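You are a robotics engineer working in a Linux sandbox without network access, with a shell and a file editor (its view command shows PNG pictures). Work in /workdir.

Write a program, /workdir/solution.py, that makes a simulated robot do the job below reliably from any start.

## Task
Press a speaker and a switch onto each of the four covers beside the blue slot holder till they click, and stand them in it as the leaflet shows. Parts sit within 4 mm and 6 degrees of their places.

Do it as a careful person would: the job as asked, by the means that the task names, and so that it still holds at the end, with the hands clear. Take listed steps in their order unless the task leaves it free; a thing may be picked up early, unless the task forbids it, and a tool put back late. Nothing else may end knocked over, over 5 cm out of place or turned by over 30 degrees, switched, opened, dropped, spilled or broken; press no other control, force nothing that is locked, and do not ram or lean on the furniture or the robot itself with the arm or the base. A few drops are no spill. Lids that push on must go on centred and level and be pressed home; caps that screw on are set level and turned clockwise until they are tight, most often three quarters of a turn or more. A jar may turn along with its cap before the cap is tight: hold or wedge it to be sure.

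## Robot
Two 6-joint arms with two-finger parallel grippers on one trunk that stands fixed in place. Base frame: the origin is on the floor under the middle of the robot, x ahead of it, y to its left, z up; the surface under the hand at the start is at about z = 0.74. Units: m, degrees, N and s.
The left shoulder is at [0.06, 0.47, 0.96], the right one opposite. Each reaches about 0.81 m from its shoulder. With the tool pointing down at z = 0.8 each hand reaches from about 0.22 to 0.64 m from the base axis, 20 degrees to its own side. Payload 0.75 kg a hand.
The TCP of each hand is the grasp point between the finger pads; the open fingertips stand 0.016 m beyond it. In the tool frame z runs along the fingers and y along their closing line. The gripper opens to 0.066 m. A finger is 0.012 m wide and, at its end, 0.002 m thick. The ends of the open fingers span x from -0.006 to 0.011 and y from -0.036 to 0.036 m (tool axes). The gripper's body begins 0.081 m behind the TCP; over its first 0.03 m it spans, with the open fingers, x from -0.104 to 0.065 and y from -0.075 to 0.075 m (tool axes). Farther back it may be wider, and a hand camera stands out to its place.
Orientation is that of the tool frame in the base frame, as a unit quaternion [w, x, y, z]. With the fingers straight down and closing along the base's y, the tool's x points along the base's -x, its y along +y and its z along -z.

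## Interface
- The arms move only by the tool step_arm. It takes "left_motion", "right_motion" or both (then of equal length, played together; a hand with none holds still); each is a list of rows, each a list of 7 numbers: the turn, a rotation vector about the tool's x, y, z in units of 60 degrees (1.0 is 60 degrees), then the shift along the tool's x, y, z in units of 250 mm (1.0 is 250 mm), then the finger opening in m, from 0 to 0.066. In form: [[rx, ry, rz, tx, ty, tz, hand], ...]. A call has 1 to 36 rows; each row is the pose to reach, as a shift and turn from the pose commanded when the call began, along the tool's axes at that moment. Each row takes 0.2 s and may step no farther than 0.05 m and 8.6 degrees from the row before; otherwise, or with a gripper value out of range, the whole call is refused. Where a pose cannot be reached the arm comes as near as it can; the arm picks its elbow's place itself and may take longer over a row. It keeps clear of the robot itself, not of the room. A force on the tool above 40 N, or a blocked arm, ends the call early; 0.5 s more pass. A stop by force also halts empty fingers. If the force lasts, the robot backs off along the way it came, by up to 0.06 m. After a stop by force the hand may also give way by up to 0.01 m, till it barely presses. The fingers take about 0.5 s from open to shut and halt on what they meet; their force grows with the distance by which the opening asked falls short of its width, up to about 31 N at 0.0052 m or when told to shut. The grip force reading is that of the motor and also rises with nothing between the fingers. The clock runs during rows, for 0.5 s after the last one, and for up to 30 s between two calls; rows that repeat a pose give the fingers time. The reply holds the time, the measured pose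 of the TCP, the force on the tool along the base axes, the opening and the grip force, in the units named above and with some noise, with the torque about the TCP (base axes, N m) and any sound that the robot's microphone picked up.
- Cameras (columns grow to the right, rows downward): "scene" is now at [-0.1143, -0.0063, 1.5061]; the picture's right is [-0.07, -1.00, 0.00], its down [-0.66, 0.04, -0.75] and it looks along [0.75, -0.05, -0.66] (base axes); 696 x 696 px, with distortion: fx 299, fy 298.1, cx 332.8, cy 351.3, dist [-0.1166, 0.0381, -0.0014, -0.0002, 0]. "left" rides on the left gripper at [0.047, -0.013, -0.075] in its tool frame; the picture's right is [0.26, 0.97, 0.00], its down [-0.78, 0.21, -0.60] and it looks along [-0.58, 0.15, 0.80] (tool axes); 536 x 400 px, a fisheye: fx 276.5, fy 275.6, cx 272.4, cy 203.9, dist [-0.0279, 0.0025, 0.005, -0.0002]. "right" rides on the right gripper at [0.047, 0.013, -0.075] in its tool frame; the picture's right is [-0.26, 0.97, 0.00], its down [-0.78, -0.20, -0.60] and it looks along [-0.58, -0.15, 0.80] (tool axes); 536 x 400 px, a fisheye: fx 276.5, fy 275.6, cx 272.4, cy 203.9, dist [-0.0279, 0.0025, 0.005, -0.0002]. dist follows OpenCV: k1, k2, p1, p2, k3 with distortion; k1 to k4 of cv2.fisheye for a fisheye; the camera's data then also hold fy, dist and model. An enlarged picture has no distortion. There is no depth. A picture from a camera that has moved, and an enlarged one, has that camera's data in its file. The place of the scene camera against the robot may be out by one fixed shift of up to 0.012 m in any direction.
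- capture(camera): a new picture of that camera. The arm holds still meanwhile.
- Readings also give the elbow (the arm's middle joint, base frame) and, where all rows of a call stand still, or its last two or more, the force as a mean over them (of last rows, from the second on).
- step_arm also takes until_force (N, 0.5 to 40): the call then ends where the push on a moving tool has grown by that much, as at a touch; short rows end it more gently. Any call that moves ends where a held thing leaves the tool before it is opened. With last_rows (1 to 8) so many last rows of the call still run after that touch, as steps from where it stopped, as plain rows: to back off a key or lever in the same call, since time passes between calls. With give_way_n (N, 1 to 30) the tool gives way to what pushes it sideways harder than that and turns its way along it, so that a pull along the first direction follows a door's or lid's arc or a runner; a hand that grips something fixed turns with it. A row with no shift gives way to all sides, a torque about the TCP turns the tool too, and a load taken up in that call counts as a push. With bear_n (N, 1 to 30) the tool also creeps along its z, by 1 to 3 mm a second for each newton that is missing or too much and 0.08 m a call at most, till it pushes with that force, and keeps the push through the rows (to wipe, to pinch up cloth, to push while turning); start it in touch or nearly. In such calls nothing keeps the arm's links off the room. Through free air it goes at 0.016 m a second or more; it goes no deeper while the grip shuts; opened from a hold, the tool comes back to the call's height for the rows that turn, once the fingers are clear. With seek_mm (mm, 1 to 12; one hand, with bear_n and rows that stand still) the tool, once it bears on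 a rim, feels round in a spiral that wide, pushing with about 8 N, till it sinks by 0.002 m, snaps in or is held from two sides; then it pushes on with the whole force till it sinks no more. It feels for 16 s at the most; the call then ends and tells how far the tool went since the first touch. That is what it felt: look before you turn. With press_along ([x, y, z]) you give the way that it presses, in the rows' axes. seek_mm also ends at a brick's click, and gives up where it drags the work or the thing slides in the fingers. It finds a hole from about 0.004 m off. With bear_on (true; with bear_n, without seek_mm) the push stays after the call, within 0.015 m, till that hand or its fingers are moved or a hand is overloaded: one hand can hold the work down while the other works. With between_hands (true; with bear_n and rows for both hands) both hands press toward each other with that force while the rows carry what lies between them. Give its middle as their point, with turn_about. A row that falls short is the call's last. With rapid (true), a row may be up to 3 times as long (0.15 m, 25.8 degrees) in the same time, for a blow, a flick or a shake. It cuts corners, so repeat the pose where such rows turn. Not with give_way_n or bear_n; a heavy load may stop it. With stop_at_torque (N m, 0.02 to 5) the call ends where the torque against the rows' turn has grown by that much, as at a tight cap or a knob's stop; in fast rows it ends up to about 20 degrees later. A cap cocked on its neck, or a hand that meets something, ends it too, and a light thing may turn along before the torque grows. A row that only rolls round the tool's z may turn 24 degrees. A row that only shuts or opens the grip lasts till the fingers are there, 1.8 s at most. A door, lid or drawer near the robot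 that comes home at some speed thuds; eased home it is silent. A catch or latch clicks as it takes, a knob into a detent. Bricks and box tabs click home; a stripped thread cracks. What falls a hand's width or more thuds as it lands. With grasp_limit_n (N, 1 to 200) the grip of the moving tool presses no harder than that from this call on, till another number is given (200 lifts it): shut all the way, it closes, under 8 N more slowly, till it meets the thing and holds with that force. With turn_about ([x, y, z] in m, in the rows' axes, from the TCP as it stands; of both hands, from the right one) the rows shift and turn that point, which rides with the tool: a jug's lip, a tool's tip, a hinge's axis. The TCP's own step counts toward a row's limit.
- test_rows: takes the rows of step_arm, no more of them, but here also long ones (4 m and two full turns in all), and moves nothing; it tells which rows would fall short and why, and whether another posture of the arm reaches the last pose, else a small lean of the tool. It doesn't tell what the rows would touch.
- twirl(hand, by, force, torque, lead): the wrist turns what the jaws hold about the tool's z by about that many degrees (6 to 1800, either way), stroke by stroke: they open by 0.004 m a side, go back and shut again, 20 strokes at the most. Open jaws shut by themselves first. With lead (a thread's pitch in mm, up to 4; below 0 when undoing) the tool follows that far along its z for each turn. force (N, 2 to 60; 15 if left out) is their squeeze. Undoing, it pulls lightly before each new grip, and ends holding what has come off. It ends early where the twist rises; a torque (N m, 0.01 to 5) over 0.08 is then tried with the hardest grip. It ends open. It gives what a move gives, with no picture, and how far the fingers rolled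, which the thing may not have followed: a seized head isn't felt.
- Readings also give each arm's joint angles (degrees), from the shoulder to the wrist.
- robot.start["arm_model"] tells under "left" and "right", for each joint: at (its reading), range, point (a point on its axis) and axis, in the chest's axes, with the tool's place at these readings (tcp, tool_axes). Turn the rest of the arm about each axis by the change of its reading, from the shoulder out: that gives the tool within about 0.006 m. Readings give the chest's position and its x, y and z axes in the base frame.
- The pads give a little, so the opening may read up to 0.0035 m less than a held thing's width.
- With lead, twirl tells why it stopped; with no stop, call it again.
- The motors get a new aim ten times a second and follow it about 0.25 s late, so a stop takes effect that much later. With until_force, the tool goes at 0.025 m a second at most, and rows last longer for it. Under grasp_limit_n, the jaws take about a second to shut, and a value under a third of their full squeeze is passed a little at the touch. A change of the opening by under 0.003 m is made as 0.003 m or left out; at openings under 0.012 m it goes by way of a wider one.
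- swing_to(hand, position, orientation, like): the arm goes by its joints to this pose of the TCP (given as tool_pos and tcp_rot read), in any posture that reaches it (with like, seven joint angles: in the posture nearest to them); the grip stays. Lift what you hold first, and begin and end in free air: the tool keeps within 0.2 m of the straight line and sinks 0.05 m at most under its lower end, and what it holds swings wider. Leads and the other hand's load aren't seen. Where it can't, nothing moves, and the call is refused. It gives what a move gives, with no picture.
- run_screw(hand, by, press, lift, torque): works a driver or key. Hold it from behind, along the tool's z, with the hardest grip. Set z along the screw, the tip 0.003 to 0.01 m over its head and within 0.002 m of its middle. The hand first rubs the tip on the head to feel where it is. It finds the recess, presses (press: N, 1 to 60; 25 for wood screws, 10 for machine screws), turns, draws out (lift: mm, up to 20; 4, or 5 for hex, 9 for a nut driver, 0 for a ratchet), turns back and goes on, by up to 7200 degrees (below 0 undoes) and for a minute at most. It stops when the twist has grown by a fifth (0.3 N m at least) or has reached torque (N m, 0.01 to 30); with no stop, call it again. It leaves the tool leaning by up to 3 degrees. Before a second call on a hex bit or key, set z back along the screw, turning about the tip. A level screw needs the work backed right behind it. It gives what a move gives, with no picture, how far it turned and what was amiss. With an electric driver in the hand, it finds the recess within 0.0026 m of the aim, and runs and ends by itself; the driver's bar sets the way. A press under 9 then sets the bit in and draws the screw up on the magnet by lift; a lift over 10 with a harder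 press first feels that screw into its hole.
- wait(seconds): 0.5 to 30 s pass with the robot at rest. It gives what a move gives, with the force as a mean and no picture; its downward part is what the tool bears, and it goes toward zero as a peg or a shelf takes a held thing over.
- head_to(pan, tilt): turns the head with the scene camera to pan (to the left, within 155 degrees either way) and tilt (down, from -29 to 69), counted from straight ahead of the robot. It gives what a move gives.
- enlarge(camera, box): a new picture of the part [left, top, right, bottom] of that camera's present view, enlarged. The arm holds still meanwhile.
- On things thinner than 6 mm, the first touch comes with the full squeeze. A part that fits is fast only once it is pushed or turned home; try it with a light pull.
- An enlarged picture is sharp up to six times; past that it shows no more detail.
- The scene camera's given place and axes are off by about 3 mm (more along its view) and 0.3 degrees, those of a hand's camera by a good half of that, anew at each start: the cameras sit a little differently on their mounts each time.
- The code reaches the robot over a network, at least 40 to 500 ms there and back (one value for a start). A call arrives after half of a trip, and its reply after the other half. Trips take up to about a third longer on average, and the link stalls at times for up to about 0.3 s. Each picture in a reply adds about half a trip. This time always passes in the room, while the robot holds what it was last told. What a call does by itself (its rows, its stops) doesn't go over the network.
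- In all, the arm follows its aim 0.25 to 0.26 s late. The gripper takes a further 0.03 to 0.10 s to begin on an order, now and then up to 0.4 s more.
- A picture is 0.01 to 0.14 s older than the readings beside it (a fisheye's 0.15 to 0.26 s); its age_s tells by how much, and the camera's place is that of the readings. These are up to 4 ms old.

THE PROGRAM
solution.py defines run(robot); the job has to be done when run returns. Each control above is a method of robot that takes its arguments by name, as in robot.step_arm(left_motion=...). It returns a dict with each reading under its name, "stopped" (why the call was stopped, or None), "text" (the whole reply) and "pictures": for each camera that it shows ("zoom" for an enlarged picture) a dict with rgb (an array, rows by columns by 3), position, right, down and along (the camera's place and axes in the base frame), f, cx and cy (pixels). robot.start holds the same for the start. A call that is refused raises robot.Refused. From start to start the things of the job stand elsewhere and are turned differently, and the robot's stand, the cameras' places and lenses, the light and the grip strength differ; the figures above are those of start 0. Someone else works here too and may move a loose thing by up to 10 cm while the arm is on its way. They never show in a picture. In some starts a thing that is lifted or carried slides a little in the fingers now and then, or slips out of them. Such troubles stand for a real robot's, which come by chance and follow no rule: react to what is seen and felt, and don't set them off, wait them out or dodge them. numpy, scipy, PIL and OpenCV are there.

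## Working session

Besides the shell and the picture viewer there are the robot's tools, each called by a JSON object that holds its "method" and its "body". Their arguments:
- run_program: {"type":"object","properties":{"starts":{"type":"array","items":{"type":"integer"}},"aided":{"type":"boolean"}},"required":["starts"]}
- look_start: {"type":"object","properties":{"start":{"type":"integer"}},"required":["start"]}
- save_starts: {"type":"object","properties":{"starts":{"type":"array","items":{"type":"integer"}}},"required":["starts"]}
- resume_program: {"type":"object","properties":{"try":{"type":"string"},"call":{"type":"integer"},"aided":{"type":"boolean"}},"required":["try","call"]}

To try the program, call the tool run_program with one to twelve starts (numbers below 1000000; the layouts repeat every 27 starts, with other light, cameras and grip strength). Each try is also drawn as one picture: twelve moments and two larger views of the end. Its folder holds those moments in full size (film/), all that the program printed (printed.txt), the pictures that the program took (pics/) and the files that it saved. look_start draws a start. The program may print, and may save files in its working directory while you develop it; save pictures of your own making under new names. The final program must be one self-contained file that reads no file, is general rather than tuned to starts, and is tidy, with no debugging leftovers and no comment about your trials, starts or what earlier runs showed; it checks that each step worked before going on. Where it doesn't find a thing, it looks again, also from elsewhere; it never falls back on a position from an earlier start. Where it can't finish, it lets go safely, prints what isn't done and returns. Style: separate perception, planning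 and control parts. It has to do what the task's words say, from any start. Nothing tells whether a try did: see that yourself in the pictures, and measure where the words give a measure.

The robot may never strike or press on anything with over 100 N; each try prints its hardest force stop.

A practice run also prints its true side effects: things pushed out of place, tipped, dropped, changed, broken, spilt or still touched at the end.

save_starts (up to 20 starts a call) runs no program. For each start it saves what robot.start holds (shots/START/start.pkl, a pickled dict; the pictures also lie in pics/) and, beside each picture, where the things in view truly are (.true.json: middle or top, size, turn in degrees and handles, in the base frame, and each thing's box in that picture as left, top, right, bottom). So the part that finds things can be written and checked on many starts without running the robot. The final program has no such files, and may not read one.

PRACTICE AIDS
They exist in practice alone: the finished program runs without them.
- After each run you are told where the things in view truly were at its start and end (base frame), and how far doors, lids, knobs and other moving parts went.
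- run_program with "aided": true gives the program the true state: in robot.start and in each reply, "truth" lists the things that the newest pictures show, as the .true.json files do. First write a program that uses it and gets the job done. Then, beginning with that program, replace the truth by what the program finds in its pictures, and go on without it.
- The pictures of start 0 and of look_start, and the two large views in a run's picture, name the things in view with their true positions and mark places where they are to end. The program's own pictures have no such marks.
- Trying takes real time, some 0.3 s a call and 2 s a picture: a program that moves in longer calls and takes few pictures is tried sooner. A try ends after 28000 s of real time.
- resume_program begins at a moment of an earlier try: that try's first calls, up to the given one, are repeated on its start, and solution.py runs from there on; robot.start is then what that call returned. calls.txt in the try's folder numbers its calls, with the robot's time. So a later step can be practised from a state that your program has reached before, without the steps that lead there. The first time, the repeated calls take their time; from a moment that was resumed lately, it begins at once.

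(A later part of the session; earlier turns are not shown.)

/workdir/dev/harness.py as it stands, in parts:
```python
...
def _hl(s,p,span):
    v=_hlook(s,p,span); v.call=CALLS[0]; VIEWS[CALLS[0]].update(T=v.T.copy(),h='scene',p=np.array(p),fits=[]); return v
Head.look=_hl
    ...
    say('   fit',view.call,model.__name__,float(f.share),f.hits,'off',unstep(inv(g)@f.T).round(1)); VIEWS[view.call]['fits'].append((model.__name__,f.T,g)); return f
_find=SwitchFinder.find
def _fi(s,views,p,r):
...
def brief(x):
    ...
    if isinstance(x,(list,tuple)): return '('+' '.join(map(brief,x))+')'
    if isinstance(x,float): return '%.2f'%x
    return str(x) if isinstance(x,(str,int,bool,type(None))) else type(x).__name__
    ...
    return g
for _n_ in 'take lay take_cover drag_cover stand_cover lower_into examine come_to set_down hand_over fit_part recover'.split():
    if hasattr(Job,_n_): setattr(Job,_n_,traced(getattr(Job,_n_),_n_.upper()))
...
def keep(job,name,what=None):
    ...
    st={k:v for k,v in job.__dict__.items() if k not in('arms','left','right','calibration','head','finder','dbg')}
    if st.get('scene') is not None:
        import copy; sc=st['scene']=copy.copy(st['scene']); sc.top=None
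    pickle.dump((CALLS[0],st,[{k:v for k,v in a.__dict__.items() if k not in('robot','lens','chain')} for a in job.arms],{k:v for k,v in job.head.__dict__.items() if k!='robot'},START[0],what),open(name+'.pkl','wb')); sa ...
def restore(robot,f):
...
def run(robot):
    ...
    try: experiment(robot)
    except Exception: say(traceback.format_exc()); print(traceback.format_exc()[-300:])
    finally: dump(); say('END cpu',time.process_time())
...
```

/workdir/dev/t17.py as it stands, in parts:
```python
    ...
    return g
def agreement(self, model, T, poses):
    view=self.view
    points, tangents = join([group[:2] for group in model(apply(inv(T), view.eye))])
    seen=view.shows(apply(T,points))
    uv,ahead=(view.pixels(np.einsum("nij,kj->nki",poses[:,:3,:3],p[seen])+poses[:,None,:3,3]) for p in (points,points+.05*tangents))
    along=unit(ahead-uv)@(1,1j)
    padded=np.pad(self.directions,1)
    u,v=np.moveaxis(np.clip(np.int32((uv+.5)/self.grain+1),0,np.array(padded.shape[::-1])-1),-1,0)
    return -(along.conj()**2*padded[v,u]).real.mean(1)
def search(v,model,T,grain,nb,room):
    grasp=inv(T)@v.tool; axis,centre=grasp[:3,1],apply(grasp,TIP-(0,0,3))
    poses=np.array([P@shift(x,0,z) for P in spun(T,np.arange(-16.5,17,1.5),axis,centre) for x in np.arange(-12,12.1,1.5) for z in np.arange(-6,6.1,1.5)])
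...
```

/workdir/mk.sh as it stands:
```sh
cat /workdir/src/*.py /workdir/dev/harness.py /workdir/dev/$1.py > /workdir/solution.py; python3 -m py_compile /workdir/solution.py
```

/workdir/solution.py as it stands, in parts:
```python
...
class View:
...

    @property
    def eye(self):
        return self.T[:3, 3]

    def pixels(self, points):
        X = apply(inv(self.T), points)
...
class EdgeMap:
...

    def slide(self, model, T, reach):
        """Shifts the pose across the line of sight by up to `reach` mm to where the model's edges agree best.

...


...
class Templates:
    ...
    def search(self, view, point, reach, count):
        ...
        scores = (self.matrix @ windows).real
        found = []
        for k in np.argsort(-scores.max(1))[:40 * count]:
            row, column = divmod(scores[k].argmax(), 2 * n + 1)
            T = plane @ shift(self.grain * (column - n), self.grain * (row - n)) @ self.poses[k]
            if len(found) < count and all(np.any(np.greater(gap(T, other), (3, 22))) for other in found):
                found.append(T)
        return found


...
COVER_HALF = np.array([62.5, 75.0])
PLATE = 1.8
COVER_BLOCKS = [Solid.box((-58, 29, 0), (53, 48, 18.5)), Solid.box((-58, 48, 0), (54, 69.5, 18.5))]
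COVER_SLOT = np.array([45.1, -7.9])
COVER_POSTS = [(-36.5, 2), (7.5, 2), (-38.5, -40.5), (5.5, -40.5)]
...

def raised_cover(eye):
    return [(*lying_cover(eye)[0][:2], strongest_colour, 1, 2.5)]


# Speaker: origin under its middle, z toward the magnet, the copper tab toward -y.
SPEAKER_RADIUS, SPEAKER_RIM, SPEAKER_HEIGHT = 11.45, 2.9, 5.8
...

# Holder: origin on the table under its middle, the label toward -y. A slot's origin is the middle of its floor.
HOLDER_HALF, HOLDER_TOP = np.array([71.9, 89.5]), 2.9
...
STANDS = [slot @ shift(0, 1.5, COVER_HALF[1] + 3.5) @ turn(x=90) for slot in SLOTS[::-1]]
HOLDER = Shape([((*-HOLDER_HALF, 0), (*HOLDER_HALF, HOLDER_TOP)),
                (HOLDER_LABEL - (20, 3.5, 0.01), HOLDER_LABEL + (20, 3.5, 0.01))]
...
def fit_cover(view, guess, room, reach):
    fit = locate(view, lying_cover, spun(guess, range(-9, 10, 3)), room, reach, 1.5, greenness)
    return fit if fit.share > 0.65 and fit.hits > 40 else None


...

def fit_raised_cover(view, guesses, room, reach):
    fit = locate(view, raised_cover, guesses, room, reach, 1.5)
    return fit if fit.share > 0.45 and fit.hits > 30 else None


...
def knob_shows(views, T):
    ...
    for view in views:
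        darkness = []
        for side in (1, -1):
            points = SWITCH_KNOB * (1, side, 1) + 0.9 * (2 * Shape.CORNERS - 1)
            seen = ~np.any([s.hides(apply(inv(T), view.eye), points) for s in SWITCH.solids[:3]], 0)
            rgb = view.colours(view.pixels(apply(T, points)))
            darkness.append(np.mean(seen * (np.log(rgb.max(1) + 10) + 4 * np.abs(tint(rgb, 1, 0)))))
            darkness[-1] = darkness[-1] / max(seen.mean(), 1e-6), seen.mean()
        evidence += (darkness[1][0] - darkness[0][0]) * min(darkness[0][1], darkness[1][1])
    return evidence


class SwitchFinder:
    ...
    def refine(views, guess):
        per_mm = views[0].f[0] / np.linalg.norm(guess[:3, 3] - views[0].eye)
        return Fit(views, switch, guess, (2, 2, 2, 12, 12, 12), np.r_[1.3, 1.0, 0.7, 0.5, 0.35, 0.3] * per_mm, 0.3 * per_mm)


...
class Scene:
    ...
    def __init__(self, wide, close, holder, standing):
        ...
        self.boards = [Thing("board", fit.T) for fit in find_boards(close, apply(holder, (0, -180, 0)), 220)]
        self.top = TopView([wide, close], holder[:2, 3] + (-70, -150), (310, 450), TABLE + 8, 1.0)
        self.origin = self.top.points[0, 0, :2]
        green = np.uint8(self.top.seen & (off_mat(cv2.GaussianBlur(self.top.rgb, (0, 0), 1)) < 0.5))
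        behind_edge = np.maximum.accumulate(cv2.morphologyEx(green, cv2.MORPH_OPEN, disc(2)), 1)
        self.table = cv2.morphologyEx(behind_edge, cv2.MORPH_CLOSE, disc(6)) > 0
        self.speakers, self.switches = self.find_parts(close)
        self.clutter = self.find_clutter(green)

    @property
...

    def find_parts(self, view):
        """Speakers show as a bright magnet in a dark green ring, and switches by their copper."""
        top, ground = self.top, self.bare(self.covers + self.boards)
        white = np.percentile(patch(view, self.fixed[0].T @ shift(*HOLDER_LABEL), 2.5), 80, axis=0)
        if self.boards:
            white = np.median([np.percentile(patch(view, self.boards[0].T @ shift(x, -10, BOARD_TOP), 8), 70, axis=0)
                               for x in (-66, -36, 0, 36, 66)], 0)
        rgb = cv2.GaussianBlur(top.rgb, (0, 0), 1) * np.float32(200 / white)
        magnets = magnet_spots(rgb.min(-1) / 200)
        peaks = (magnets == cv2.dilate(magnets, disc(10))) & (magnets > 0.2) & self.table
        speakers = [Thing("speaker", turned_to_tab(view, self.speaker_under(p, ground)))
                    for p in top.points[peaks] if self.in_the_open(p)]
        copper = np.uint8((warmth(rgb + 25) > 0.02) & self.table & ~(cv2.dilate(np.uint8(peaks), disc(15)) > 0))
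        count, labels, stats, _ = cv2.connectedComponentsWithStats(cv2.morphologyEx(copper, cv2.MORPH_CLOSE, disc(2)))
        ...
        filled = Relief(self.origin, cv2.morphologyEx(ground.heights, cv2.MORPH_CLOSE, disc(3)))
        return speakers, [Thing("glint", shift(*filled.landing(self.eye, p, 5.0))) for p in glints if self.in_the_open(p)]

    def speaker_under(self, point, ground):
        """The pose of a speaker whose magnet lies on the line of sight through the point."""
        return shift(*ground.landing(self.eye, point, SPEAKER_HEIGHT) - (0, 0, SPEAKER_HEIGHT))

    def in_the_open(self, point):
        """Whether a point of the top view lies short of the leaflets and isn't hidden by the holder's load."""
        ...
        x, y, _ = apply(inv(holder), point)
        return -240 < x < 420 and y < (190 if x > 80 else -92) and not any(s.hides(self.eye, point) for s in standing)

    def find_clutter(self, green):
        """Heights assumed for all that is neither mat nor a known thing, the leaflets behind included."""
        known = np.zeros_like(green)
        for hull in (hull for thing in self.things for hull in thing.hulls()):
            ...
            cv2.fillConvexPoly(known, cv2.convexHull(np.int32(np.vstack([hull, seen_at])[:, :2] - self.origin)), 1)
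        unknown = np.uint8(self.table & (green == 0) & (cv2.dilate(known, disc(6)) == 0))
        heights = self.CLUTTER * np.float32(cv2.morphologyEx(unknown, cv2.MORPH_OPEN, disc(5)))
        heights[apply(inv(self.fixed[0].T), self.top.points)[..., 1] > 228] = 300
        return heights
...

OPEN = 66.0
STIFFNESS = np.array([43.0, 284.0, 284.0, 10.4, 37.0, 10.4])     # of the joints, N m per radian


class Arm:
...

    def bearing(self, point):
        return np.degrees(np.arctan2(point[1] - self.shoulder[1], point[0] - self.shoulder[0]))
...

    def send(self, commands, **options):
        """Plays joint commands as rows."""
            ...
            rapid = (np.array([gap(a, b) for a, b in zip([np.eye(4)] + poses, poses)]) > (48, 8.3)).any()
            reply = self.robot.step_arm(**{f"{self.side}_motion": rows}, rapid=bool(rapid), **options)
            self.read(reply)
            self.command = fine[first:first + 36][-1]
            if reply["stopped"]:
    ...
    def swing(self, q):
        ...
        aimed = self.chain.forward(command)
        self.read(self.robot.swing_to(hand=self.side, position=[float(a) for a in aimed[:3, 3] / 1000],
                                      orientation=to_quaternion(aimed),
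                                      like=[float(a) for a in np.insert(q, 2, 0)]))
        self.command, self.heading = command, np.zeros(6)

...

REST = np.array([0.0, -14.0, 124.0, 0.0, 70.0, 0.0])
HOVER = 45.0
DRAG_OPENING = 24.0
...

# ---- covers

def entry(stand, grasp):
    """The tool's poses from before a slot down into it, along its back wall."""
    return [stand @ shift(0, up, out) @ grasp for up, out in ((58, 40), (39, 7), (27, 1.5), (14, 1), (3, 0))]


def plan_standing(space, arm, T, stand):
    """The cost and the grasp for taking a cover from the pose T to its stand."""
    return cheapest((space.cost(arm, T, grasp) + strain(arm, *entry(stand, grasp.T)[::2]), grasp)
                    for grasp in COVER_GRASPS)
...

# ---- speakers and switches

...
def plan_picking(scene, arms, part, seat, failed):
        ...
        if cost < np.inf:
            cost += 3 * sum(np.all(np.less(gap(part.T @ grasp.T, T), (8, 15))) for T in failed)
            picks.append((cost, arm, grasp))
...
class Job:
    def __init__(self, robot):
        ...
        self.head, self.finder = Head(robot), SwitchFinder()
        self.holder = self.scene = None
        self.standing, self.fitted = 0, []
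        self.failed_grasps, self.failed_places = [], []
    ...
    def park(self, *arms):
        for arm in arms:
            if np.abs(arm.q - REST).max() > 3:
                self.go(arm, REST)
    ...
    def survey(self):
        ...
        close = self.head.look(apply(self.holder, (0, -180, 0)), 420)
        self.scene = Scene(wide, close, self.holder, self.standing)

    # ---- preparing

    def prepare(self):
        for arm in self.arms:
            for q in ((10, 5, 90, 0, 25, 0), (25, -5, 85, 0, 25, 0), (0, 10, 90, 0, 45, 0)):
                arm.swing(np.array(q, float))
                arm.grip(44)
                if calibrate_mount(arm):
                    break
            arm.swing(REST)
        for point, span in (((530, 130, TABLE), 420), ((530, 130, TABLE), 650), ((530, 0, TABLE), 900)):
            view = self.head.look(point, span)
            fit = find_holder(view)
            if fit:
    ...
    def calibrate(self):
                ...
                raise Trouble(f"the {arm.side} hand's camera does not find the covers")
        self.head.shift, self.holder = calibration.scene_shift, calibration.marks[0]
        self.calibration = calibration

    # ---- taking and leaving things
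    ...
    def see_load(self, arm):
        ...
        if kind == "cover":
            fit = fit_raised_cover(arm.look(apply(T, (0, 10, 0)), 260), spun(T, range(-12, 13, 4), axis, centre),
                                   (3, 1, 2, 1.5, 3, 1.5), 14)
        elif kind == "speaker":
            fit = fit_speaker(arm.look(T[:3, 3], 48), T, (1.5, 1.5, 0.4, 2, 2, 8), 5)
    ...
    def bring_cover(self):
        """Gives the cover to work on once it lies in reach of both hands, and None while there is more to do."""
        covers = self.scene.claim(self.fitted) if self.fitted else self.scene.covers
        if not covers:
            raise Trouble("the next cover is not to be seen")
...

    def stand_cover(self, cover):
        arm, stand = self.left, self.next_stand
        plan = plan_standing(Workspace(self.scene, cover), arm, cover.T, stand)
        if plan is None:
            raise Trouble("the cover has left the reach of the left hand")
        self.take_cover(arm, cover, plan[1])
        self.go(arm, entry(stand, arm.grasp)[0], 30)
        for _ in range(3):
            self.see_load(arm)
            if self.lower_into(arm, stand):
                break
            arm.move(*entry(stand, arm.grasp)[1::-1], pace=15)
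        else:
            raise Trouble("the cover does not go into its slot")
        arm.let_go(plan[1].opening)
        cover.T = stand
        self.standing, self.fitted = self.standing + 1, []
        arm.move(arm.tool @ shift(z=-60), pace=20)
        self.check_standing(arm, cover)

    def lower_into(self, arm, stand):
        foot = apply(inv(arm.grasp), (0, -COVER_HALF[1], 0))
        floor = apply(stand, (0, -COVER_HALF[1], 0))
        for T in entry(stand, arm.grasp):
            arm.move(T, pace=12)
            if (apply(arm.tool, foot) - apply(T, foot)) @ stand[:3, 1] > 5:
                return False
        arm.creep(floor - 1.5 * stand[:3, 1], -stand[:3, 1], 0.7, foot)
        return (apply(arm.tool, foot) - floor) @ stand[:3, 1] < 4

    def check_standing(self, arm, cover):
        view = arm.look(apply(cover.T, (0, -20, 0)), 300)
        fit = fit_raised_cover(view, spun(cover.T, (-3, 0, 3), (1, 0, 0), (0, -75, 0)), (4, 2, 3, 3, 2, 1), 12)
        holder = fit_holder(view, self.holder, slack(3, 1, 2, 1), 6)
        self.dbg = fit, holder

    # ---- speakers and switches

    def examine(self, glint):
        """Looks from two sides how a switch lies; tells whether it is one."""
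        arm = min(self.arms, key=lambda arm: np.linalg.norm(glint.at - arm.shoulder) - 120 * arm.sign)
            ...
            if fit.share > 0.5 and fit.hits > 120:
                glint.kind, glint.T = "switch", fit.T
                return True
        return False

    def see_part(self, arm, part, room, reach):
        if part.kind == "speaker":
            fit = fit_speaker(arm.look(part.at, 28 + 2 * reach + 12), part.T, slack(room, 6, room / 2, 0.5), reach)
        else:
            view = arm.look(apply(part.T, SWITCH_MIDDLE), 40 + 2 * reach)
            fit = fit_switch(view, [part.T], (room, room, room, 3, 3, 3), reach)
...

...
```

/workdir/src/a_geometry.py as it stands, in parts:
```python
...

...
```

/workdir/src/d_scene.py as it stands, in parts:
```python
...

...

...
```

```bash
cd /workdir && python3 - <<'E'
def sub(f,a,b,n=1):
    s=open(f).read(); assert s.count(a)>=1,(f,a); open(f,'w').write(s.replace(a,b) if n==0 else s.replace(a,b,n))
V,M,F,S,A,P,H=['src/'+x+'.py' for x in 'b_vision c_models d_finding d_scene e_arm g_planning h_task'.split()]
sub(V,'''    def slide(self, model, T, reach):''','''    def agreement(self, model, T, poses):
        """How well the model's edges, as seen at the pose T, agree with the picture at each of the poses."""
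        view, directions = self.view, np.pad(self.directions, 1)
        points, tangents = join([group[:2] for group in model(apply(inv(T), view.eye))])
        seen = view.shows(apply(T, points))
        uv, ahead = (view.pixels(np.einsum("nij,kj->nki", poses[:, :3, :3], p[seen]) + poses[:, None, :3, 3])
                     for p in (points, points + 0.05 * tangents))
        u, v = np.moveaxis(np.clip(np.int32((uv + 0.5) / self.grain + 1), 0, len(directions) - 1), -1, 0)
        return -((unit(ahead - uv) @ (1, -1j)) ** 2 * directions[v, u]).real.sum(1)

    def slide(self, model, T, reach):''')
sub(V,"np.clip(np.int32((uv + 0.5) / self.grain + 1), 0, len(directions) - 1), -1, 0)","np.int32((uv + 0.5) / self.grain + 1), -1, 0)\n        found = directions[np.clip(v, 0, directions.shape[0] - 1), np.clip(u, 0, directions.shape[1] - 1)]")
sub(V,"** 2 * directions[v, u]).real.sum(1)","** 2 * found).real.sum(1)")
sub(M,'''def raised_cover(eye):
    return [(*lying_cover(eye)[0][:2], strongest_colour, 1, 2.5)]


''','')
sub(M,'''# Holder: origin''','''def seated_parts(eye, kinds=tuple(SEATS), every=2):
    """The edges of the parts on a cover, in its frame."""
    return [(apply(SEATS[kind], points[::every]), tangents[::every], *how) for kind in kinds
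            for points, tangents, *how in {"speaker": speaker, "switch": switch}[kind](eye - SEATS[kind][:3, 3])]


def raised_cover(eye, kinds=tuple(SEATS)):
    """A cover off the table, before any background."""
    return [(*lying_cover(eye)[0][:2], strongest_colour, 1, 2.5)] + seated_parts(eye, kinds, 4)


# Holder: origin''')
sub(M,"PLATE = 1.8\n","PLATE = 1.8\nCOVER_FOOT = np.array([0.0, -COVER_HALF[1], 0.0])\n")
sub(F,'''def fit_raised_cover(view, guesses, room, reach):
    fit = locate(view, raised_cover, guesses, room, reach, 1.5)
    return fit if fit.share > 0.45 and fit.hits > 30 else None
''','''def fit_raised_cover(view, T, kinds, axis, centre):
    """A cover with these parts that may have slid across its y from the pose T, and turned about an axis."""
    model = functools.partial(raised_cover, kinds=kinds)
    poses = np.array([turned @ shift(x, 0, z) for turned in spun(T, np.arange(-21, 22, 1.5), axis, centre)
                      for x in np.arange(-12, 13, 1.5) for z in np.arange(-6, 7, 1.5)])
    edges = EdgeMap(view, 1.5 * view.f[0] / np.linalg.norm(T[:3, 3] - view.eye), strongest_colour)
    guesses = unlike(poses[np.argsort(-edges.agreement(model, T, poses))[:200]], 4, (3.5, 3.5))
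    fit = max((Fit([view], model, guess, (3, 1.5, 2, 1.5, 3, 1.5), (8, 5, 3, 2, 2)) for guess in [T] + guesses),
              key=lambda fit: fit.hits)
    return fit if fit.share > 0.45 and fit.hits > 30 else None


def fit_seated_parts(view, T):
    """The pose of a cover near the pose T, as its speaker and switch show it from afar."""
    fit = locate(view, seated_parts, [T], (3, 3, 1, 0.5, 0.5, 1), 12, 0.8)
    return fit if fit.share > 0.3 else None
''')
sub(V,'''        found = []
        for k in np.argsort(-scores.max(1))[:40 * count]:
            row, column = divmod(scores[k].argmax(), 2 * n + 1)
            T = plane @ shift(self.grain * (column - n), self.grain * (row - n)) @ self.poses[k]
            if len(found) < count and all(np.any(np.greater(gap(T, other), (3, 22))) for other in found):
                found.append(T)
        return found
''','''        rows, columns = self.grain * (np.array(np.divmod(scores.argmax(1), 2 * n + 1)) - n)
        return unlike((plane @ shift(columns[k], rows[k]) @ self.poses[k]
                       for k in np.argsort(-scores.max(1))[:40 * count]), count, (3, 22))
''')
sub('src/a_geometry.py','''def unit(v):''','''def alike(A, B, limits):
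    """Whether two poses lie within a distance and an angle of each other."""
    return np.all(np.less(gap(A, B), limits))


def unlike(poses, count, limits):
    """The first so many of the poses that are not alike."""
    found = []
    for T in poses:
        if len(found) < count and not any(alike(T, other, limits) for other in found):
            found.append(T)
    return found


def unit(v):''')
sub('src/f_calibration.py',"if np.all(np.less(gap(fit.T, T), (50, 15)))]","if alike(fit.T, T, (50, 15))]")
sub(P,"np.all(np.less(gap(part.T @ grasp.T, T), (8, 15)))","alike(part.T @ grasp.T, T, (8, 15))")
sub(F,"    return fit if fit.share > 0.65 and fit.hits > 40 else None","    return fit if fit.share > (0.55 if alike(fit.T, guess, (4, 2)) else 0.68) and fit.hits > 40 else None")
sub(F,'''            points = SWITCH_KNOB * (1, side, 1) + 0.9 * (2 * Shape.CORNERS - 1)
            seen = ~np.any([s.hides(apply(inv(T), view.eye), points) for s in SWITCH.solids[:3]], 0)
            rgb = view.colours(view.pixels(apply(T, points)))
            darkness.append(np.mean(seen * (np.log(rgb.max(1) + 10) + 4 * np.abs(tint(rgb, 1, 0)))))
            darkness[-1] = darkness[-1] / max(seen.mean(), 1e-6), seen.mean()
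        evidence += (darkness[1][0] - darkness[0][0]) * min(darkness[0][1], darkness[1][1])
''','''            points = SWITCH_KNOB * (1, side, 1) + 0.9 * (2 * Shape.CORNERS - 1)
            seen = ~np.any([s.hides(apply(inv(T), view.eye), points) for s in SWITCH.solids[:3]], 0)
            rgb = view.colours(view.pixels(apply(T, points)))
            pallor = np.log(rgb.max(1) + 10) + 4 * np.abs(tint(rgb, 1, 0))
            ends.append((pallor @ seen / max(seen.sum(), 1), seen.mean()))
        evidence += (ends[1][0] - ends[0][0]) * min(ends[0][1], ends[1][1])
''')
sub(F,"        darkness = []\n","        ends = []\n")
sub(F,'''        return Fit(views, switch, guess, (2, 2, 2, 12, 12, 12), np.r_[1.3, 1.0, 0.7, 0.5, 0.35, 0.3] * per_mm, 0.3 * per_mm)''','''        widths = np.r_[1.3, 1.0, 0.7, 0.5, 0.35, 0.3] * per_mm
        return Fit(views, switch, guess, (2, 2, 2, 12, 12, 12), widths, 0.3 * per_mm)''')
# scene
sub(S,'''        self.top = TopView([wide, close], holder[:2, 3] + (-70, -150), (310, 450), TABLE + 8, 1.0)
        self.origin = self.top.points[0, 0, :2]
        green = np.uint8(self.top.seen & (off_mat(cv2.GaussianBlur(self.top.rgb, (0, 0), 1)) < 0.5))
        behind_edge = np.maximum.accumulate(cv2.morphologyEx(green, cv2.MORPH_OPEN, disc(2)), 1)
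        self.table = cv2.morphologyEx(behind_edge, cv2.MORPH_CLOSE, disc(6)) > 0
        self.speakers, self.switches = self.find_parts(close)
        self.clutter = self.find_clutter(green)
''','''        top = self.from_above([wide, close])
        self.origin = top.points[0, 0, :2]
        self.green = np.uint8(top.seen & (off_mat(cv2.GaussianBlur(top.rgb, (0, 0), 1)) < 0.5))
        behind_edge = np.maximum.accumulate(cv2.morphologyEx(self.green, cv2.MORPH_OPEN, disc(2)), 1)
        self.table = cv2.morphologyEx(behind_edge, cv2.MORPH_CLOSE, disc(6)) > 0
        self.speakers, self.switches = self.find_parts(close, top)
        self.clutter = self.find_clutter(top)

    def from_above(self, views):
        return TopView(views, self.fixed[0].at[:2] + (-70, -150), (310, 450), TABLE + 8, 1.0)

    def add_view(self, view, point):
        """Adds the things that a picture from elsewhere shows round a point."""
        def add(known, found, apart):
            known += [new for new in found if all(np.linalg.norm(new.at - old.at) > apart for old in known)]

        add(self.covers, [Thing("cover", levelled(fit.T, view.eye)) for fit in find_covers(view, point, 200, 4)], 60)
        top = self.from_above([view])
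        for known, found in zip((self.speakers, self.switches), self.find_parts(view, top)):
            add(known, found, 15)
        self.clutter = self.find_clutter(top)
''')
sub(S,'''    def find_parts(self, view):''','''    def white(self, view):
        """The colour of white in a picture."""
        spots = [board.T @ shift(x, -10, BOARD_TOP) for board in self.boards for x in (-66, -36, 0, 36, 66)]
        whites = [np.percentile(patch(view, T, 8), 70, axis=0) for T in spots if view.shows(T[None, :3, 3])[0]]
        return np.median(whites, 0) if whites else np.percentile(view.rgb, 98, axis=(0, 1))

    def find_parts(self, view, top):''')
sub(S,'''        top, ground = self.top, self.bare(self.covers + self.boards)
        white = np.percentile(patch(view, self.fixed[0].T @ shift(*HOLDER_LABEL), 2.5), 80, axis=0)
        if self.boards:
            white = np.median([np.percentile(patch(view, self.boards[0].T @ shift(x, -10, BOARD_TOP), 8), 70, axis=0)
                               for x in (-66, -36, 0, 36, 66)], 0)
        rgb = cv2.GaussianBlur(top.rgb, (0, 0), 1) * np.float32(200 / white)
''','''        ground, eye = self.bare(self.covers + self.boards), view.eye
        rgb = cv2.GaussianBlur(top.rgb, (0, 0), 1) * np.float32(200 / self.white(view))
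''')
sub(S,'''        speakers = [Thing("speaker", turned_to_tab(view, self.speaker_under(p, ground)))
                    for p in top.points[peaks] if self.in_the_open(p)]
''','''        spots = [ground.landing(eye, p, SPEAKER_HEIGHT) for p in top.points[peaks] if self.in_the_open(p, eye)]
        speakers = [Thing("speaker", turned_to_tab(view, shift(*p - SPEAKER_HEIGHT * UP))) for p in spots]
''')
sub(S,'''        return speakers, [Thing("glint", shift(*filled.landing(self.eye, p, 5.0))) for p in glints if self.in_the_open(p)]

    def speaker_under(self, point, ground):
        """The pose of a speaker whose magnet lies on the line of sight through the point."""
        return shift(*ground.landing(self.eye, point, SPEAKER_HEIGHT) - (0, 0, SPEAKER_HEIGHT))

    def in_the_open(self, point):''','''        glints = [filled.landing(eye, p, 5.0) for p in glints if self.in_the_open(p, eye)]
        return speakers, [Thing("glint", shift(*p)) for p in glints]

    def in_the_open(self, point, eye):''')
sub(S,"s.hides(self.eye, point) for s in standing","s.hides(eye, point) for s in standing")
sub(S,"def find_clutter(self, green):","def find_clutter(self, top):")
sub(S,"np.zeros_like(green)","np.zeros_like(self.green)")
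sub(S,"(green == 0)","(self.green == 0)")
sub(S,"self.top.points)[..., 1]","top.points)[..., 1]")
# planning
sub(P,'''    """The tool's poses from before a slot down into it, along its back wall."""
    return [stand @ shift(0, up, out) @ grasp for up, out in ((58, 40), (39, 7), (27, 1.5), (14, 1), (3, 0))]
''','''    """The tool's poses from before a slot over its front lip, to its taller back wall, and down along that."""
    return [stand @ shift(0, up, out) @ grasp for up, out in ((58, 40), (38, 18), (27, 12), (26, -3), (14, -2), (2, -1))]
''')
sub(P,"entry(stand, grasp.T)[::2]","entry(stand, grasp.T)[::5]")
sub(P,'''# ---- covers
''','''def plan_side_looks(space, arm, T):
    """Postures from which the knob under a switch at the pose T shows, the best first."""
    options = []
    for side, skew, lean in itertools.product((0, 180), (0, 18, -18), (25, 33, 17)):
        tool = viewpoint(arm, apply(T, SWITCH_MIDDLE), 150, yaw_of(T) + side + skew, lean, 20)
        cost = strain(arm, tool) + abs(skew) / 10 + abs(lean - 25) / 5
        if cost < np.inf and space.room(arm, arm.posture(tool)) > 8:
            options.append((cost, arm.posture(tool)))
    return sorted(options, key=lambda option: option[0])


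# ---- covers
''')
# arm
sub(A,'''            reply = self.robot.step_arm(**{f"{self.side}_motion": rows}, rapid=bool(rapid), **options)
            self.read(reply)
''','''            reply = self.call(self.robot.step_arm, **{f"{self.side}_motion": rows}, rapid=bool(rapid), **options)
''')
sub(A,'''    def send(self, commands, **options):''','''    def call(self, control, **arguments):
        try:
            reply = control(**arguments)
        except self.robot.Refused as refusal:
            raise Trouble(f"{self.side} arm: {refusal}") from None
        self.read(reply)
        return reply

    def send(self, commands, **options):''')
sub(A,'''        self.read(self.robot.swing_to(hand=self.side, position=[float(a) for a in aimed[:3, 3] / 1000],
                                      orientation=to_quaternion(aimed),
                                      like=[float(a) for a in np.insert(q, 2, 0)]))
''','''        self.call(self.robot.swing_to, hand=self.side, position=[float(a) for a in aimed[:3, 3] / 1000],
                  orientation=to_quaternion(aimed), like=[float(a) for a in np.insert(q, 2, 0)])
''')
sub(A,'''    def bearing(self''','''    @property
    def parked(self):
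        return np.abs(self.q - REST).max() < 3

    def bearing(self''')
sub(P,"REST = np.array([0.0, -14.0, 124.0, 0.0, 70.0, 0.0])\n","")
sub(A,"OPEN = 66.0\n","OPEN = 66.0\nREST = np.array([0.0, -14.0, 124.0, 0.0, 70.0, 0.0])\n")
# job
sub(H,"            if np.abs(arm.q - REST).max() > 3:","            if not arm.parked:")
sub(H,"self.holder = self.scene = None\n","self.holder = self.holder_from_head = self.scene = None\n        self.calibrated, self.stand_error = False, 0.0\n")
sub(H,'''        self.scene = Scene(wide, close, self.holder, self.standing)
''','''        self.scene = Scene(wide, close, self.holder, self.standing)

    def search(self, wanted):
        """The things that `wanted` lists; where the head has seen none, the hands' cameras look over the table."""
        for arm, x, y in ((self.left, 0, -180), (self.right, 170, -170), (self.right, 330, -130),
                          (self.right, 200, 50), (self.left, -150, -160)):
            point = apply(self.holder, (x, y, 0))
            q = None if wanted() else plan_far_look(arm, point, 0, 15)
            if q is not None:
                self.park(self.other(arm))
                arm.asked_opening = OPEN
                self.go(arm, q)
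                self.scene.add_view(arm.look(point, 400), point)
        return wanted()
''')
sub(H,'''        self.head.shift, self.holder = calibration.scene_shift, calibration.marks[0]
        self.calibration = calibration
''','''        self.head.shift, self.holder_from_head = calibration.scene_shift, calibration.scene_shift @ self.holder
        self.holder, self.calibrated = calibration.marks[0], True
''')
sub(H,'''            fit = fit_raised_cover(arm.look(apply(T, (0, 10, 0)), 260), spun(T, range(-12, 13, 4), axis, centre),
                                   (3, 1, 2, 1.5, 3, 1.5), 14)
''','''            fit = fit_raised_cover(arm.look(apply(T, (0, 10, 0)), 260), T, self.fitted, axis, centre)
''')
sub(H,'''        covers = self.scene.claim(self.fitted) if self.fitted else self.scene.covers
''','''        covers = self.search(lambda: self.scene.claim(self.fitted) if self.fitted else self.scene.covers)
''')
s=open(H).read(); a=s.index("    def stand_cover"); b=s.index("    # ---- speakers and switches")
s=s[:a]+'''    def stand_cover(self, cover):
        arm, aimed = self.left, self.next_stand @ shift(x=-self.stand_error)
        plan = plan_standing(Workspace(self.scene, cover), arm, cover.T, aimed)
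        if plan is None:
            raise Trouble("the cover has left the reach of the left hand")
        grasp = plan[1]
        self.take_cover(arm, cover, grasp)
        self.go(arm, entry(aimed, arm.grasp)[0], 30)
        for _ in range(3):
            self.see_load(arm)
            if self.lower_into(arm, aimed):
                break
            arm.move(*entry(aimed, arm.grasp)[3::-1], pace=15)
        else:
            raise Trouble("the cover does not go into its slot")
        arm.let_go(grasp.opening)
        cover.T = aimed
        arm.move(arm.tool @ shift(z=-60), pace=20)
        near = self.see_standing(arm, cover)
        error = self.measure_standing()
        if error is None and not near:
            raise Trouble("the cover does not stand in its slot")
        if error is not None:
            self.stand_error += error
            if abs(error) > 2.2:
                self.slide_standing(arm, cover, grasp, -error)
        self.standing, self.fitted = self.standing + 1, []

    def lower_into(self, arm, stand):
        """Tells whether the cover held has gone down to the slot's floor."""
        foot, up, sag = apply(inv(arm.grasp), COVER_FOOT), stand[:3, 1], 0.0
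        for T in entry(stand, arm.grasp)[1:]:
            arm.move(shift(*sag * up) @ T, pace=12)
            high = (apply(arm.tool, foot) - apply(T, foot)) @ up
            if high > 7:
                return False
            sag = np.clip(sag - 0.7 * high, -2, 5)
        arm.creep(apply(stand, COVER_FOOT - (0, 3, 0)), -up, 1.0, foot)
        return True

    def see_standing(self, arm, cover):
        fit = fit_raised_cover(arm.look(apply(cover.T, (0, -10, 0)), 300), cover.T, PARTS, (1, 0, 0), COVER_FOOT)
        if fit and alike(fit.T, cover.T, (12, 9)):
            cover.T = fit.T
            return True
        return False

    def measure_standing(self):
        """How far along its slot the newest cover stands from the middle; None where its parts don't show there."""
        self.park(self.left)
        T = self.holder_from_head @ STANDS[self.standing] @ SETTLING
        fit = fit_seated_parts(self.head.look(apply(T, (40, 25, 10)), 170), T)
        return fit and apply(inv(T), apply(fit.T, (40, 25, 0)))[0] - 40

    def slide_standing(self, arm, cover, grasp, by):
        """Moves a standing cover along its slot."""
        self.go(arm, cover.T @ grasp.T @ shift(z=-60))
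        if self.see_standing(arm, cover):
            arm.approach(cover.T @ grasp.T, 5, 0.8)
            arm.grip(0)
            T, up = shift(*by * cover.T[:3, 0]) @ arm.tool, cover.T[:3, 1]
            arm.move(shift(*6 * up) @ arm.tool, shift(*6 * up) @ T, pace=10)
            arm.creep(apply(T, TIP), -up, 0.6)
            arm.let_go(grasp.opening)
            arm.move(arm.tool @ shift(z=-60), pace=20)

'''+s[b:]
s=s.replace('''                glint.kind, glint.T = "switch", fit.T
                return True
        return False
''','''                glint.kind, glint.T = "switch", fit.T
                self.find_knob(glint, knob_shows(views, fit.T))
                return True
        return False

    def find_knob(self, part, evidence):
        """Turns a switch's pose the right way round, looking under it where the knob hasn't shown."""
        if abs(evidence) < 0.4:
            looks = [(cost + 3 * arm.parked, arm, q) for arm in self.arms
                     for cost, q in plan_side_looks(Workspace(self.scene), arm, part.T)]
            for _, arm, q in sorted(looks, key=lambda look: look[0])[:3]:
                self.park(self.other(arm))
                arm.asked_opening = 50
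                self.go(arm, q)
                view = arm.look(apply(part.T, SWITCH_MIDDLE), 50)
                fit = fit_switch(view, [part.T], (2, 2, 2, 3, 3, 3), 6)
                evidence += knob_shows([view], fit.T) if fit else 0
                if abs(evidence) > 0.4:
                    break
        if evidence < 0:
            part.T = part.T @ turn(z=180)
''')
s=s.replace('''        taker.held, taker.grasp = part, grasp.T
        giver.let_go(38)
''','''        giver.let_go(38)
        taker.held, taker.grasp = part, grasp.T
''')
s=s.replace("arm = self.pick_part(self.scene.parts(kind), cover.T @ SEATS[kind])","arm = self.pick_part(self.search(lambda: self.scene.parts(kind)), cover.T @ SEATS[kind])")
s=s.rstrip()+'''

    def recover(self):
        """After a trouble: brings the hands back to rest, and lays down what they hold."""
        for arm in sorted(self.arms, key=lambda arm: arm.held is not None):
            if arm.held and arm.opening > 3:
                self.unload(arm)
            elif not arm.parked and self.scene:
                arm.let_go(max(arm.opening, min(arm.opening + 12, 40)))
                with contextlib.suppress(Trouble):
                    arm.move(arm.tool @ shift(z=-35), pace=20)
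                arm.swing(arm.q)
            if self.scene:
                self.park(arm)

    def unload(self, arm):
        if arm.held.kind == "cover":
            self.lay(arm, arm.held.T, COVER_GRASPS[0].opening)
        else:
            arm.move(shift(z=20) @ arm.tool, pace=20)
            arm.swing(arm.q)
            self.see_load(arm)
            self.set_down(arm)

    def work(self):
        """Goes on, through a limited number of troubles, until all covers stand."""
        troubles, steps = 0, 0
        while self.standing < len(STANDS) and troubles < 14 and steps < 40:
            try:
                self.recover()
                if not self.calibrated:
                    self.prepare()
                steps += 1
                self.advance()
            except Trouble as trouble:
                troubles += 1
                print(f"Trying again: {trouble}.")

    def finish(self):
        for _ in range(2):
            with contextlib.suppress(Trouble):
                self.recover()
        if self.standing < len(STANDS):
            fitted = " and ".join(self.fitted) or "no part"
            print(f"Not done: {self.standing} of {len(STANDS)} covers stand in the holder; the next has {fitted} on it.")
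        else:
            print("Done: all covers stand in the holder, each with its speaker and switch.")


def run(robot):
    job = Job(robot)
    job.work()
    job.finish()
'''
s=s.replace('''                self.recover()
                if not self.calibrated:''','''                if troubled:
                    self.recover()
                troubled = False
                if not self.calibrated:''').replace("troubles, steps = 0, 0","troubles, steps, troubled = 0, 0, False").replace("                troubles += 1\n","                troubles, troubled = troubles + 1, True\n")
open(H,'w').write(s)
sub(M,"HOLDER = Shape(","SETTLING = shift(*COVER_FOOT + (0, 0, 1.5)) @ turn(x=-3.2) @ shift(*-COVER_FOOT)\nHOLDER = Shape(")
sub('src/a_geometry.py',"import functools","import contextlib\nimport functools")
D='dev/harness.py'
sub(D,"_find=SwitchFinder.find","""_frc=fit_raised_cover
def fit_raised_cover(view,T,*a):
    f=_frc(view,T,*a)
    if f: say('   fit',view.call,'raised',float(f.share),f.hits,'off',unstep(inv(T)@f.T).round(1)); VIEWS[view.call]['fits'].append(('raised_cover',f.T,T))
    else: say('   fit',view.call,'raised NONE'); VIEWS[view.call]['fits'].append(('raised_cover',T,T))
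    return f
_print=print
def print(*a): say('PRINT',*a); _print(*a)
_find=SwitchFinder.find""")
sub(D,"stand_cover lower_into examine","stand_cover lower_into measure_standing slide_standing find_knob examine")
sub(D,"    if isinstance(x,float): return","    if isinstance(x,np.bool_): return str(x)\n    if isinstance(x,float): return")
sub(D,"say(traceback.format_exc()); print(traceback.format_exc()[-300:])","say(traceback.format_exc()); _print(traceback.format_exc()[-300:])")
E
cat > dev/x21.py <<'E'
def experiment(robot): _run(robot)
E
sh mk.sh x21; python3 -m pyflakes solution.py 2>/dev/null | head; cat dev/t14.py | head -20
```

```text
exec(open('dev/lib.py').read())
def scene_views(s):
    return [View(picture(f)) for f in sorted(glob.glob('runs/014_start%d/pics/*_zoom.png'%s)) if json.load(open(f[:-4]+'.json'))['position'][2]>1.4]
ims=[]; SC={}
for s in (1,5,8,11,14,17,19):
    V=scene_views(s); H=levelled(find_holder(V[0]).T,V[0].eye); t=time.time()
    sc=Scene(V[1],V[2],H,0); SC[s]=sc; th=json.load(open('shots/%d/pics/000_scene.true.json'%s))['things']
    b=[x for x in th if 'parts board' in x['name']][0]; off=np.r_[sc.boards[0].at[:2]-1000*np.array(b['centre'][:2]),0]
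    print(s,'%.1f s'%(time.time()-t),len(sc.covers),len(sc.speakers),len(sc.switches),'board share %.2f'%find_boards(V[2],sc.boards[0].at,100)[0].share)
    for L,n in((sc.speakers,'speaker'),(sc.switches,'switch')):
        T=[x for x in th if n in x['name']]; out=[]
        for p in L[:9]:
            x=min(T,key=lambda x:np.linalg.norm(1000*np.array(x['centre'])-p.at+off)); out.append('%s%s'%((p.at-off-1000*np.array(x['centre'])).round(),'%d'%wrap(yaw_of(p.T)-x['yaw']) if n=='speaker' else ''))
        print('   ',*out)
    r=sc.relief(); ims.append(np.dstack([np.clip(r.heights*8,0,255),sc.table*60+np.clip(r.heights*4,0,190),sc.clutter*5%256]).astype(np.uint8)[::-1])
save(ims,4,size=380); pickle.dump(SC,open('dev/scenes.pkl','wb'))
```

```bash
cd /workdir && python3 - <<'E'
def sub(f,a,b,n=1):
    s=open(f).read(); assert s.count(a)>=1,(f,a); open(f,'w').write(s.replace(a,b,n))
S='src/d_scene.py'
sub(S,"self.kind, self.T = kind, T\n","self.kind, self.T, self.bears = kind, T, set()\n")
sub(S,"        bearers = []\n","")
sub(S,"""                    bearers += [cover] if kind == kinds[0] else []
        return bearers
""","""                    cover.bears.add(kind)
        return [cover for cover in self.covers if cover.bears.issuperset(kinds[:1])]
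""")
sub('src/h_task.py',"self.scene.claim(self.fitted) if self.fitted else self.scene.covers","self.scene.claim(self.fitted)")
sub('dev/harness.py',"    if st.get('scene') is not None:\n        import copy; sc=st['scene']=copy.copy(st['scene']); sc.top=None\n","")
sub('dev/harness.py',"VIEWS[CALLS[0]].update(T=v.T.copy(),h='scene',p=np.array(p),fits=[]); return v","VIEWS[CALLS[0]].update(T=v.T.copy(),h='scene',p=np.array(p),fits=[]); span<200 and near(s.robot,p,3); return v")
E
sh mk.sh x21; python3 dev/t14.py | head -8
cat > dev/sum.py <<'E'
import sys,glob,re,json
for d in sorted(glob.glob('/workdir/runs/%s_start*'%sys.argv[1]),key=lambda d:int(d.split('start')[-1])):
    L=open(d+'/log.txt').read().split('\n'); print('==',d.split('/')[-1],L[-2][:40])
    for i,l in enumerate(L):
        if re.search('PRINT|Traceback|Error|REFUSED|STOP (?!.*it sank and bears)|SOUND (?!snap)|press \w+ False|NONE|SLIDE_STANDING l|SET_DOWN [lr]|DRAG_COVER [c]|-> \((clear|put)',l): print('  ',l[:170])
    print('   stand err',*[l.split('->')[1].split()[0] for l in L if 'MEASURE_STANDING ->' in l])
E
```

```text
1 1.7 s 4 4 4 board share 0.54
    [-1.  1. -3.]5 [ 0.  1. -3.]10 [ 1. -0. -3.]1 [ 1. -1. -3.]1
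    [-2.  0.  2.] [ 3.  0. -6.] [-1.  1.  2.] [ 1. -1. -2.]
5 1.7 s 4 4 4 board share 0.72
    [ 1.  1. -3.]7 [ 1.  1. -3.]7 [ 1.  1. -3.]7 [ 1.  1. -3.]4
    [ 1. -2.  2.] [ 0. -1. -2.] [ 4.  2. -6.] [1. 1. 2.]
8 1.6 s 4 4 4 board share 0.71
    [ 0.  0. -3.]8 [ 0.  2. -3.]8 [ 0.  1. -3.]5 [ 0.  2. -3.]8
```

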